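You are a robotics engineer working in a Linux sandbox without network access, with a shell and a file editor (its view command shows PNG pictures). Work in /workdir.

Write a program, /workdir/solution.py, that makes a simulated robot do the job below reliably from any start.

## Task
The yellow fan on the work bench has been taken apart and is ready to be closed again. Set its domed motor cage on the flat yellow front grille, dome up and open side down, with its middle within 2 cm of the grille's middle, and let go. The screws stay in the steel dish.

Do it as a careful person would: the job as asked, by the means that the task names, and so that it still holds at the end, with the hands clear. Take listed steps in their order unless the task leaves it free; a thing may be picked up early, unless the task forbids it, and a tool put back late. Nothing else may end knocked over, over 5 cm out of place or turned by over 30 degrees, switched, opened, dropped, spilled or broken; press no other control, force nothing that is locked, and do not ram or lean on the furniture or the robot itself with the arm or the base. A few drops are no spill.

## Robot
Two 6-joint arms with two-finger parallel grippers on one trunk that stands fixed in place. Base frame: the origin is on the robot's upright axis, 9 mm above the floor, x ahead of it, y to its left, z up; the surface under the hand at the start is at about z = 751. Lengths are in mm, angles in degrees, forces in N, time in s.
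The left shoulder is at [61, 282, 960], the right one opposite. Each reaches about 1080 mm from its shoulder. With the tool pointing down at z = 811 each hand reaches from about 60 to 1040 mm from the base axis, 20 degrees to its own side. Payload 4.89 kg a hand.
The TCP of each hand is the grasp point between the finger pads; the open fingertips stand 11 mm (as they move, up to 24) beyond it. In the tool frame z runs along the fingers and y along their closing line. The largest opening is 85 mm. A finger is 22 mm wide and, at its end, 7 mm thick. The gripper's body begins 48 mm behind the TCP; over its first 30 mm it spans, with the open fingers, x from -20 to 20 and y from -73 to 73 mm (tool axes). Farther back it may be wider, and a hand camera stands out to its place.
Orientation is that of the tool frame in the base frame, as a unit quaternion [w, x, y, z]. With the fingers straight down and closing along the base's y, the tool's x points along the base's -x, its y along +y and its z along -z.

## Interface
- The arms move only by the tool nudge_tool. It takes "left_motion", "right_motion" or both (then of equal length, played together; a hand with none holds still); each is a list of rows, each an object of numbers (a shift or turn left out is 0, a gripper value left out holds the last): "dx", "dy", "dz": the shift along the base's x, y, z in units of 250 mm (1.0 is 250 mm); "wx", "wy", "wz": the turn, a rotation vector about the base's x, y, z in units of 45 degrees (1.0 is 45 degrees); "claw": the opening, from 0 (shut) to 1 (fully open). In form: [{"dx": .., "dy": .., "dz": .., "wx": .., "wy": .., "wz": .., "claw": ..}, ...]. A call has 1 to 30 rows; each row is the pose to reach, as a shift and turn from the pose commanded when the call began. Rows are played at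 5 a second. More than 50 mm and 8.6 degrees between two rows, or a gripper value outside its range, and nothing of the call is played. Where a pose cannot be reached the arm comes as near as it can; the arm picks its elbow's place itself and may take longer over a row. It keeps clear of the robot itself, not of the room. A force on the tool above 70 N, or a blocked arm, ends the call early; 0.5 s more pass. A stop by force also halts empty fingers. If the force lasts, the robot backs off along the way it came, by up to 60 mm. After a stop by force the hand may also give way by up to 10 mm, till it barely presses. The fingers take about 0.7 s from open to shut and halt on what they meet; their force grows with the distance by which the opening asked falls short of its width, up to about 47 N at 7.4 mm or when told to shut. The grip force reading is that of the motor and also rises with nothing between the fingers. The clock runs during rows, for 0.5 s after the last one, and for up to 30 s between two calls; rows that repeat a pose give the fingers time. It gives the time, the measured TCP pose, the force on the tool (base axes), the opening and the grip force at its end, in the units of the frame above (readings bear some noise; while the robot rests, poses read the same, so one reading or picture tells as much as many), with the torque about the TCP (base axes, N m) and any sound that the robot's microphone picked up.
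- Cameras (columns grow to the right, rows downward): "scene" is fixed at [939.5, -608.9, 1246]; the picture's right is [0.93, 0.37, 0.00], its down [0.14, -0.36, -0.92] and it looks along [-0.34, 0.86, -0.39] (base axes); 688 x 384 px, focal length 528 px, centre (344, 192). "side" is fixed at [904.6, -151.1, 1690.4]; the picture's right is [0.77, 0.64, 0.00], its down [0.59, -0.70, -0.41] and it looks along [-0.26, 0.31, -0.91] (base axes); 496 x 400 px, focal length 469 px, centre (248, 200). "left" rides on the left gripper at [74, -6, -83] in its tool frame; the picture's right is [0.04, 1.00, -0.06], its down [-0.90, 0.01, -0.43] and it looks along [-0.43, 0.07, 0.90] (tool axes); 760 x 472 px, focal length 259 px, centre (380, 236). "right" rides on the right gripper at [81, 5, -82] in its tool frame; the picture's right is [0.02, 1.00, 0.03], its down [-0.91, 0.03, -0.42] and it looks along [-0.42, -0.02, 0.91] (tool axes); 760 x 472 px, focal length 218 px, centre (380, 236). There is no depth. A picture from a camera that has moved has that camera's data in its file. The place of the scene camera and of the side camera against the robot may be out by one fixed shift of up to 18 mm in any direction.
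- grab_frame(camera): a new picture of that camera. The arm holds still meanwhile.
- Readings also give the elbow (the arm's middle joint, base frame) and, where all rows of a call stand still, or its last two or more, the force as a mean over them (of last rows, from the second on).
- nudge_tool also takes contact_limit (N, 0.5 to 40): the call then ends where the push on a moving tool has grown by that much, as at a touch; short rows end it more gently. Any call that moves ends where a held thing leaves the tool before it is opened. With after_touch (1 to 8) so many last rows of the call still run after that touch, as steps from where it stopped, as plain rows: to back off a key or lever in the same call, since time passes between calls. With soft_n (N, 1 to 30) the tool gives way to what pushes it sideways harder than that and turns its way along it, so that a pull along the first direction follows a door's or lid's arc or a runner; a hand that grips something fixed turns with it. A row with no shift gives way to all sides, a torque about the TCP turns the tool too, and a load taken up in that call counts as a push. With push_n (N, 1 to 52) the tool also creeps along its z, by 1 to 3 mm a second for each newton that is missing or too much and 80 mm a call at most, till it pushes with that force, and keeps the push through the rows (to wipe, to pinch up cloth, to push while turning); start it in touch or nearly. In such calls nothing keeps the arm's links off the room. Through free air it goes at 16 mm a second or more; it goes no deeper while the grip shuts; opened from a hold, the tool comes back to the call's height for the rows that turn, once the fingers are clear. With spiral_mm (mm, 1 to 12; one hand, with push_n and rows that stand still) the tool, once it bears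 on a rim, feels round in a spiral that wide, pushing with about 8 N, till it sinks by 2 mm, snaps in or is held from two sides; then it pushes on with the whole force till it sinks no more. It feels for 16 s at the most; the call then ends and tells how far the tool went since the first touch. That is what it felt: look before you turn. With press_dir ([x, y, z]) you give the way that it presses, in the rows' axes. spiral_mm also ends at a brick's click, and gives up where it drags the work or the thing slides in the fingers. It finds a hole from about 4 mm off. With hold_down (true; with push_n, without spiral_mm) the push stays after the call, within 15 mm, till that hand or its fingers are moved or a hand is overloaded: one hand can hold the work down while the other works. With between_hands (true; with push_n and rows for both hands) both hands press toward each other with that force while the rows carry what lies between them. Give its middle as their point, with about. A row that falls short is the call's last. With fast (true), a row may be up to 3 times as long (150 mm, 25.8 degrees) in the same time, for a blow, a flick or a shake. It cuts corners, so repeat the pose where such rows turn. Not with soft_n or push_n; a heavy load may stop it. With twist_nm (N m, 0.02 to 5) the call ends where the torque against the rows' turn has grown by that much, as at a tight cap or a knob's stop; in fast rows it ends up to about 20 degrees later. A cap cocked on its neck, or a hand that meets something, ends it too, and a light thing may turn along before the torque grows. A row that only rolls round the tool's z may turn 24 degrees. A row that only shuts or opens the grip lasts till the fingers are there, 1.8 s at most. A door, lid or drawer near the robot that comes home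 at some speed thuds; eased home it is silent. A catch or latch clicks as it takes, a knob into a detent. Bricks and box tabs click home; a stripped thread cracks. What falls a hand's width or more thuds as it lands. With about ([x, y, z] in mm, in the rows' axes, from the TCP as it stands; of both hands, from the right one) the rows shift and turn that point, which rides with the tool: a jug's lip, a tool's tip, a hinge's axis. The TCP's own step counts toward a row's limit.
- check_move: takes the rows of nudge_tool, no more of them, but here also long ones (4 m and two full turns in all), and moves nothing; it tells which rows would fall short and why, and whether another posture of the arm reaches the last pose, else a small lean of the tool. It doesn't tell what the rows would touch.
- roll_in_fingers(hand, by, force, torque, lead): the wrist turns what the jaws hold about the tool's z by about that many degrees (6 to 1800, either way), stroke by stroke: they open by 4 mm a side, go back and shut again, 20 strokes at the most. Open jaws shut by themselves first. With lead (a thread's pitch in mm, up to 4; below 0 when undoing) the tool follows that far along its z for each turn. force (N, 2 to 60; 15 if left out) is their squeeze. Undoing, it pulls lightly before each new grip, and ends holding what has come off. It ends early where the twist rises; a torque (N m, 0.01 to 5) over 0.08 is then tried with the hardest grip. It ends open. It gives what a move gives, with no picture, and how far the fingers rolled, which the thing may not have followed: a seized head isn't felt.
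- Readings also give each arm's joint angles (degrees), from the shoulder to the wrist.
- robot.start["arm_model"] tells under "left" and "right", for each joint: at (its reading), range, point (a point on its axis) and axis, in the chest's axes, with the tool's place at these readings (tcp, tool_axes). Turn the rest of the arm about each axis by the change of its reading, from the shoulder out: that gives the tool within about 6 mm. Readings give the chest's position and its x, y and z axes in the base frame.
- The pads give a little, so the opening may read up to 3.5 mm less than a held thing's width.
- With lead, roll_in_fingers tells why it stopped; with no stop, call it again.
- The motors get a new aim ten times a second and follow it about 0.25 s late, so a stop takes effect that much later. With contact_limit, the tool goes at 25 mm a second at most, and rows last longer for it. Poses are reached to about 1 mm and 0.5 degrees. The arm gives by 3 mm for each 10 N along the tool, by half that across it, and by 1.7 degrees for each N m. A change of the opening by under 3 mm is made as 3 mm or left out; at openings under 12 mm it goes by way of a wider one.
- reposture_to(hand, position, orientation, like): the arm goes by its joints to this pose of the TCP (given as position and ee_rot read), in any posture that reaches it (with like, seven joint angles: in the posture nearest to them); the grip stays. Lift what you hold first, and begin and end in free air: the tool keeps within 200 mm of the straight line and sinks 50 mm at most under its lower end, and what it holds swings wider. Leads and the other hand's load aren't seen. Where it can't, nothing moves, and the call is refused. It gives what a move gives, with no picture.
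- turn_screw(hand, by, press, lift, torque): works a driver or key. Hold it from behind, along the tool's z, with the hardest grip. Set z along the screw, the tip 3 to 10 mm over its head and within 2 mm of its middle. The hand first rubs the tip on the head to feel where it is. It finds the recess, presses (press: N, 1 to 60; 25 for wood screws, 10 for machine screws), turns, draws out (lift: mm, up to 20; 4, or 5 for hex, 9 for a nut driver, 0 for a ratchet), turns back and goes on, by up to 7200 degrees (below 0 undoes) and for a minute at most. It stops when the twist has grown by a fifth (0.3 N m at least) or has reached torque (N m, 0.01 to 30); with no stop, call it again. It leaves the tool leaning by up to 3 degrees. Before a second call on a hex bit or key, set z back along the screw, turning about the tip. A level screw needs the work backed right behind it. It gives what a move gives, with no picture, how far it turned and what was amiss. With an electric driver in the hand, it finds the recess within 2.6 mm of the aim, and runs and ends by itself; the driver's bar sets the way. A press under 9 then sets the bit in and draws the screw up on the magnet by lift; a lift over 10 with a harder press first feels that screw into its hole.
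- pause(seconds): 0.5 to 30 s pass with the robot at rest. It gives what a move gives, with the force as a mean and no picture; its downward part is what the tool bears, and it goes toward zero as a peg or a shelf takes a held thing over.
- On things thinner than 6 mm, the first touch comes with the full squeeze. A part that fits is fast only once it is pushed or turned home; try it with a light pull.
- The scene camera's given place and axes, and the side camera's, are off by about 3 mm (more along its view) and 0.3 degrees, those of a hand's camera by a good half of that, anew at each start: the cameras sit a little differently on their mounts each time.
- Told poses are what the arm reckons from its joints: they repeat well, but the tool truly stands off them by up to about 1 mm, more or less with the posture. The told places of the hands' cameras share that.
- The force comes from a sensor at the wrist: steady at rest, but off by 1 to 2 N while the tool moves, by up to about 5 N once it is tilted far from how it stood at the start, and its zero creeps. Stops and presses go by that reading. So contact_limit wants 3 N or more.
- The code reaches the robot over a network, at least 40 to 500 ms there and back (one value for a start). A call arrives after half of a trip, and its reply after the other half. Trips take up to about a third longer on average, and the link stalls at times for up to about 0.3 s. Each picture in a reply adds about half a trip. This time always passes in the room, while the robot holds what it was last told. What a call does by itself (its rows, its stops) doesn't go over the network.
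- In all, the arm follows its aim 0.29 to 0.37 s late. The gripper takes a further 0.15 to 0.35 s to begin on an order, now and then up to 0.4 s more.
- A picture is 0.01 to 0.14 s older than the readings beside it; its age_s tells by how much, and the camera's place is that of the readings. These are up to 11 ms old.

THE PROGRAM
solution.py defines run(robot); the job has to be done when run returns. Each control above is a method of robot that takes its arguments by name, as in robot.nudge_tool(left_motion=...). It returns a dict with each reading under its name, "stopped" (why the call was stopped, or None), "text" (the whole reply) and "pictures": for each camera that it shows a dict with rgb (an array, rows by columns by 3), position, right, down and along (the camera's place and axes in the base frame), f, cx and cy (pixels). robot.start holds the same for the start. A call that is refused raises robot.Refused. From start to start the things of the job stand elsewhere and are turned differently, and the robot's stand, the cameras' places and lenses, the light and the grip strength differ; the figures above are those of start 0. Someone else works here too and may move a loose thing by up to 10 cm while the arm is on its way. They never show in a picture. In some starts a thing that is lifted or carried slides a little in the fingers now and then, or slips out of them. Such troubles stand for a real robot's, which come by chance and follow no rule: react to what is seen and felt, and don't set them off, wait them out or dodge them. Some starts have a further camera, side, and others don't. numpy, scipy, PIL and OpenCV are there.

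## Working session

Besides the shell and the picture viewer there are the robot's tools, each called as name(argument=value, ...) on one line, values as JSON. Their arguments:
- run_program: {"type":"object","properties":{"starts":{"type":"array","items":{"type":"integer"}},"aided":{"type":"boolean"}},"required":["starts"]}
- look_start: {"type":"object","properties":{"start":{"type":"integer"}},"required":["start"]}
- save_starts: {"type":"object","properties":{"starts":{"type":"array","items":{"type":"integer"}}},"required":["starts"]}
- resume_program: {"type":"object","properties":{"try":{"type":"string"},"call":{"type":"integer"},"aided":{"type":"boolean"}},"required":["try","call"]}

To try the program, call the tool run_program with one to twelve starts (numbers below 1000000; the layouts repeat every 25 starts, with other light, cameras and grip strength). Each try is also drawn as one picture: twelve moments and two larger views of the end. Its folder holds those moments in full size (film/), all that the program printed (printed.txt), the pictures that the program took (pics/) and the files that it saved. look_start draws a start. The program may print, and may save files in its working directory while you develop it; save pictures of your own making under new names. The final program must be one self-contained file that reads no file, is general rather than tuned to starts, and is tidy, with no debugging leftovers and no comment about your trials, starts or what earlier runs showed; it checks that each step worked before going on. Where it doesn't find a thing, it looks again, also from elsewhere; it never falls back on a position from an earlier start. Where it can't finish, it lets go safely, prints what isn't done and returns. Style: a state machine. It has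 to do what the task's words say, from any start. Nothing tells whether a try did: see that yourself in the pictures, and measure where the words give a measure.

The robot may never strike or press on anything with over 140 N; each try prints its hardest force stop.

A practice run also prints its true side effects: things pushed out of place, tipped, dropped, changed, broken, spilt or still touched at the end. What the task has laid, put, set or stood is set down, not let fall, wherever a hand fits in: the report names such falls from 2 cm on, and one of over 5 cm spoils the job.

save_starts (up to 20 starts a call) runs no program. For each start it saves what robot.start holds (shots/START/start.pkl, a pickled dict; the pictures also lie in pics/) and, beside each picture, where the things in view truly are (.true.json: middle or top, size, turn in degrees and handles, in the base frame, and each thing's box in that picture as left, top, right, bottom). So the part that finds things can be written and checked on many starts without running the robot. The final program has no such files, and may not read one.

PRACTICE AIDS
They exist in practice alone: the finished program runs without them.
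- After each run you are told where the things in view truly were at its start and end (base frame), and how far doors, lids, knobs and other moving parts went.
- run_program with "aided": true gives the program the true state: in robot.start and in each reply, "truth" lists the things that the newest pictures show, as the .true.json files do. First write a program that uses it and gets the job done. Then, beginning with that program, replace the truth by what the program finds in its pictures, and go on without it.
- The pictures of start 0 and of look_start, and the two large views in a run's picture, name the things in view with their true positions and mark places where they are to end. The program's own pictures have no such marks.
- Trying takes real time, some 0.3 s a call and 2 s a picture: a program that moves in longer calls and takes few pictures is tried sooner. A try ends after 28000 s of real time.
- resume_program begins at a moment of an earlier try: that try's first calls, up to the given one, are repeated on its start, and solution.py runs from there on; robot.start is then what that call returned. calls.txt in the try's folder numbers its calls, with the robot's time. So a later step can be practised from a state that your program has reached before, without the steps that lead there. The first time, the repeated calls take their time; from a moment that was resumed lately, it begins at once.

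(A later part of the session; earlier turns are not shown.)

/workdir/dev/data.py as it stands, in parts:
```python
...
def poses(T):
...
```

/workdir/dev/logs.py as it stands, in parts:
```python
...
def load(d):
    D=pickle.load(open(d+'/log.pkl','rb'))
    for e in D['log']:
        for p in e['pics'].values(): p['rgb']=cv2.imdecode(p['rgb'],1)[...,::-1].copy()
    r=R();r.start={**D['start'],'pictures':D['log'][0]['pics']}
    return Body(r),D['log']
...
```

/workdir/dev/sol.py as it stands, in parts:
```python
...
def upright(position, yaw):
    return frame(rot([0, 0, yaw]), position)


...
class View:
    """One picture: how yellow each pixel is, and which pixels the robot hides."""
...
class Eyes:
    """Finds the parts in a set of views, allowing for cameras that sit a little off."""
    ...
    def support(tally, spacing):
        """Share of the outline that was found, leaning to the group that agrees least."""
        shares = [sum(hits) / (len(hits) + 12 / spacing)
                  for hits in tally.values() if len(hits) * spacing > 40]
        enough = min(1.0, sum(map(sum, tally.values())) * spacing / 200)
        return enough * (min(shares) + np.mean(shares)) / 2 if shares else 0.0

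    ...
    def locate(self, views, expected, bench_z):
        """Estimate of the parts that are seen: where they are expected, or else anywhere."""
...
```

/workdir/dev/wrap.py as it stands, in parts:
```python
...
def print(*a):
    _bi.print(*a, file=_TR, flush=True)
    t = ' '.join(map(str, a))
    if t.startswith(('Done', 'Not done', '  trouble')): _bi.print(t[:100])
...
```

View /workdir/dev/a.png

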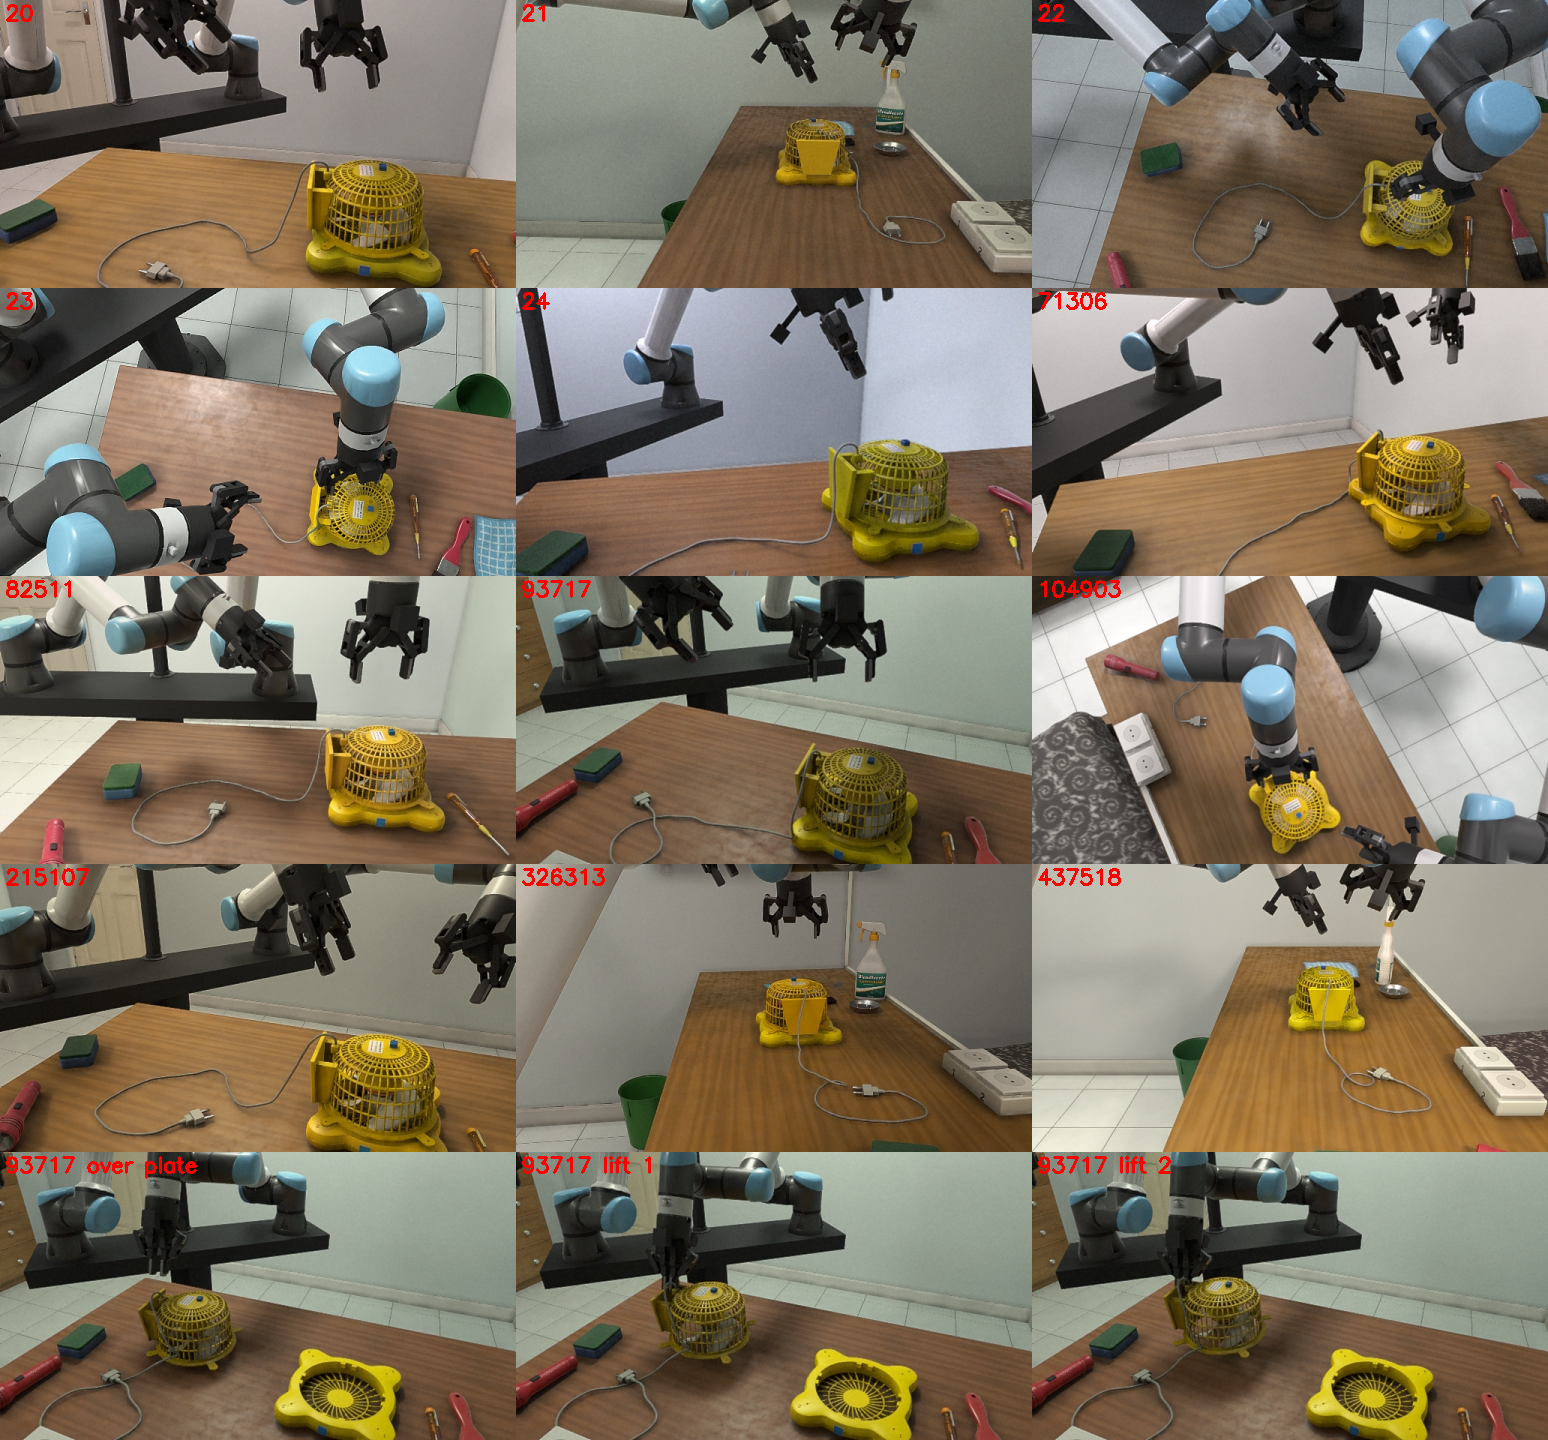

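```bash
cd /workdir && python - <<'E'
import glob,json,cv2,numpy as np
from solution import *
d='runs/024_start93717/pics/'
for i in (2,3,6):
    V=[]
    for c in ('scene','side','left','right'):
        f=sorted(glob.glob(d+f'*_{c}.png'))[i];j=json.load(open(f[:-3]+'json'));j=j.get('camera',j) if isinstance(j.get('camera'),dict) else j
        if i==2 and c=='scene': print(list(j))
        j['rgb']=cv2.imread(f)[...,::-1];V.append(View(c,j,[]))
    e=Eyes().locate(V,{'cage':upright((704,-102,764+(i>2)*35),-127),'grille':upright((966,128,764),48)},764)
    print(i,'cage over bench',round((e.poses['cage']-e.poses['grille'])[2,3],1),'hand cam z',round(V[2].eye[2],1),{k:round(float(v),2) for k,v in e.support.items()})
E
cmp solution.py dev/sol.py && echo final in place
```

```text
['position', 'right', 'down', 'along', 'f', 'cx', 'cy', 'age_s']
2 cage over bench -0.3 hand cam z 996.6 {'cage': 0.88, 'grille': 0.81}
3 cage over bench 23.5 hand cam z 963.8 {'cage': 0.68, 'grille': 0.69}
6 cage over bench 39.3 hand cam z 964.1 {'cage': 0.61, 'grille': 0.71}
final in place
```

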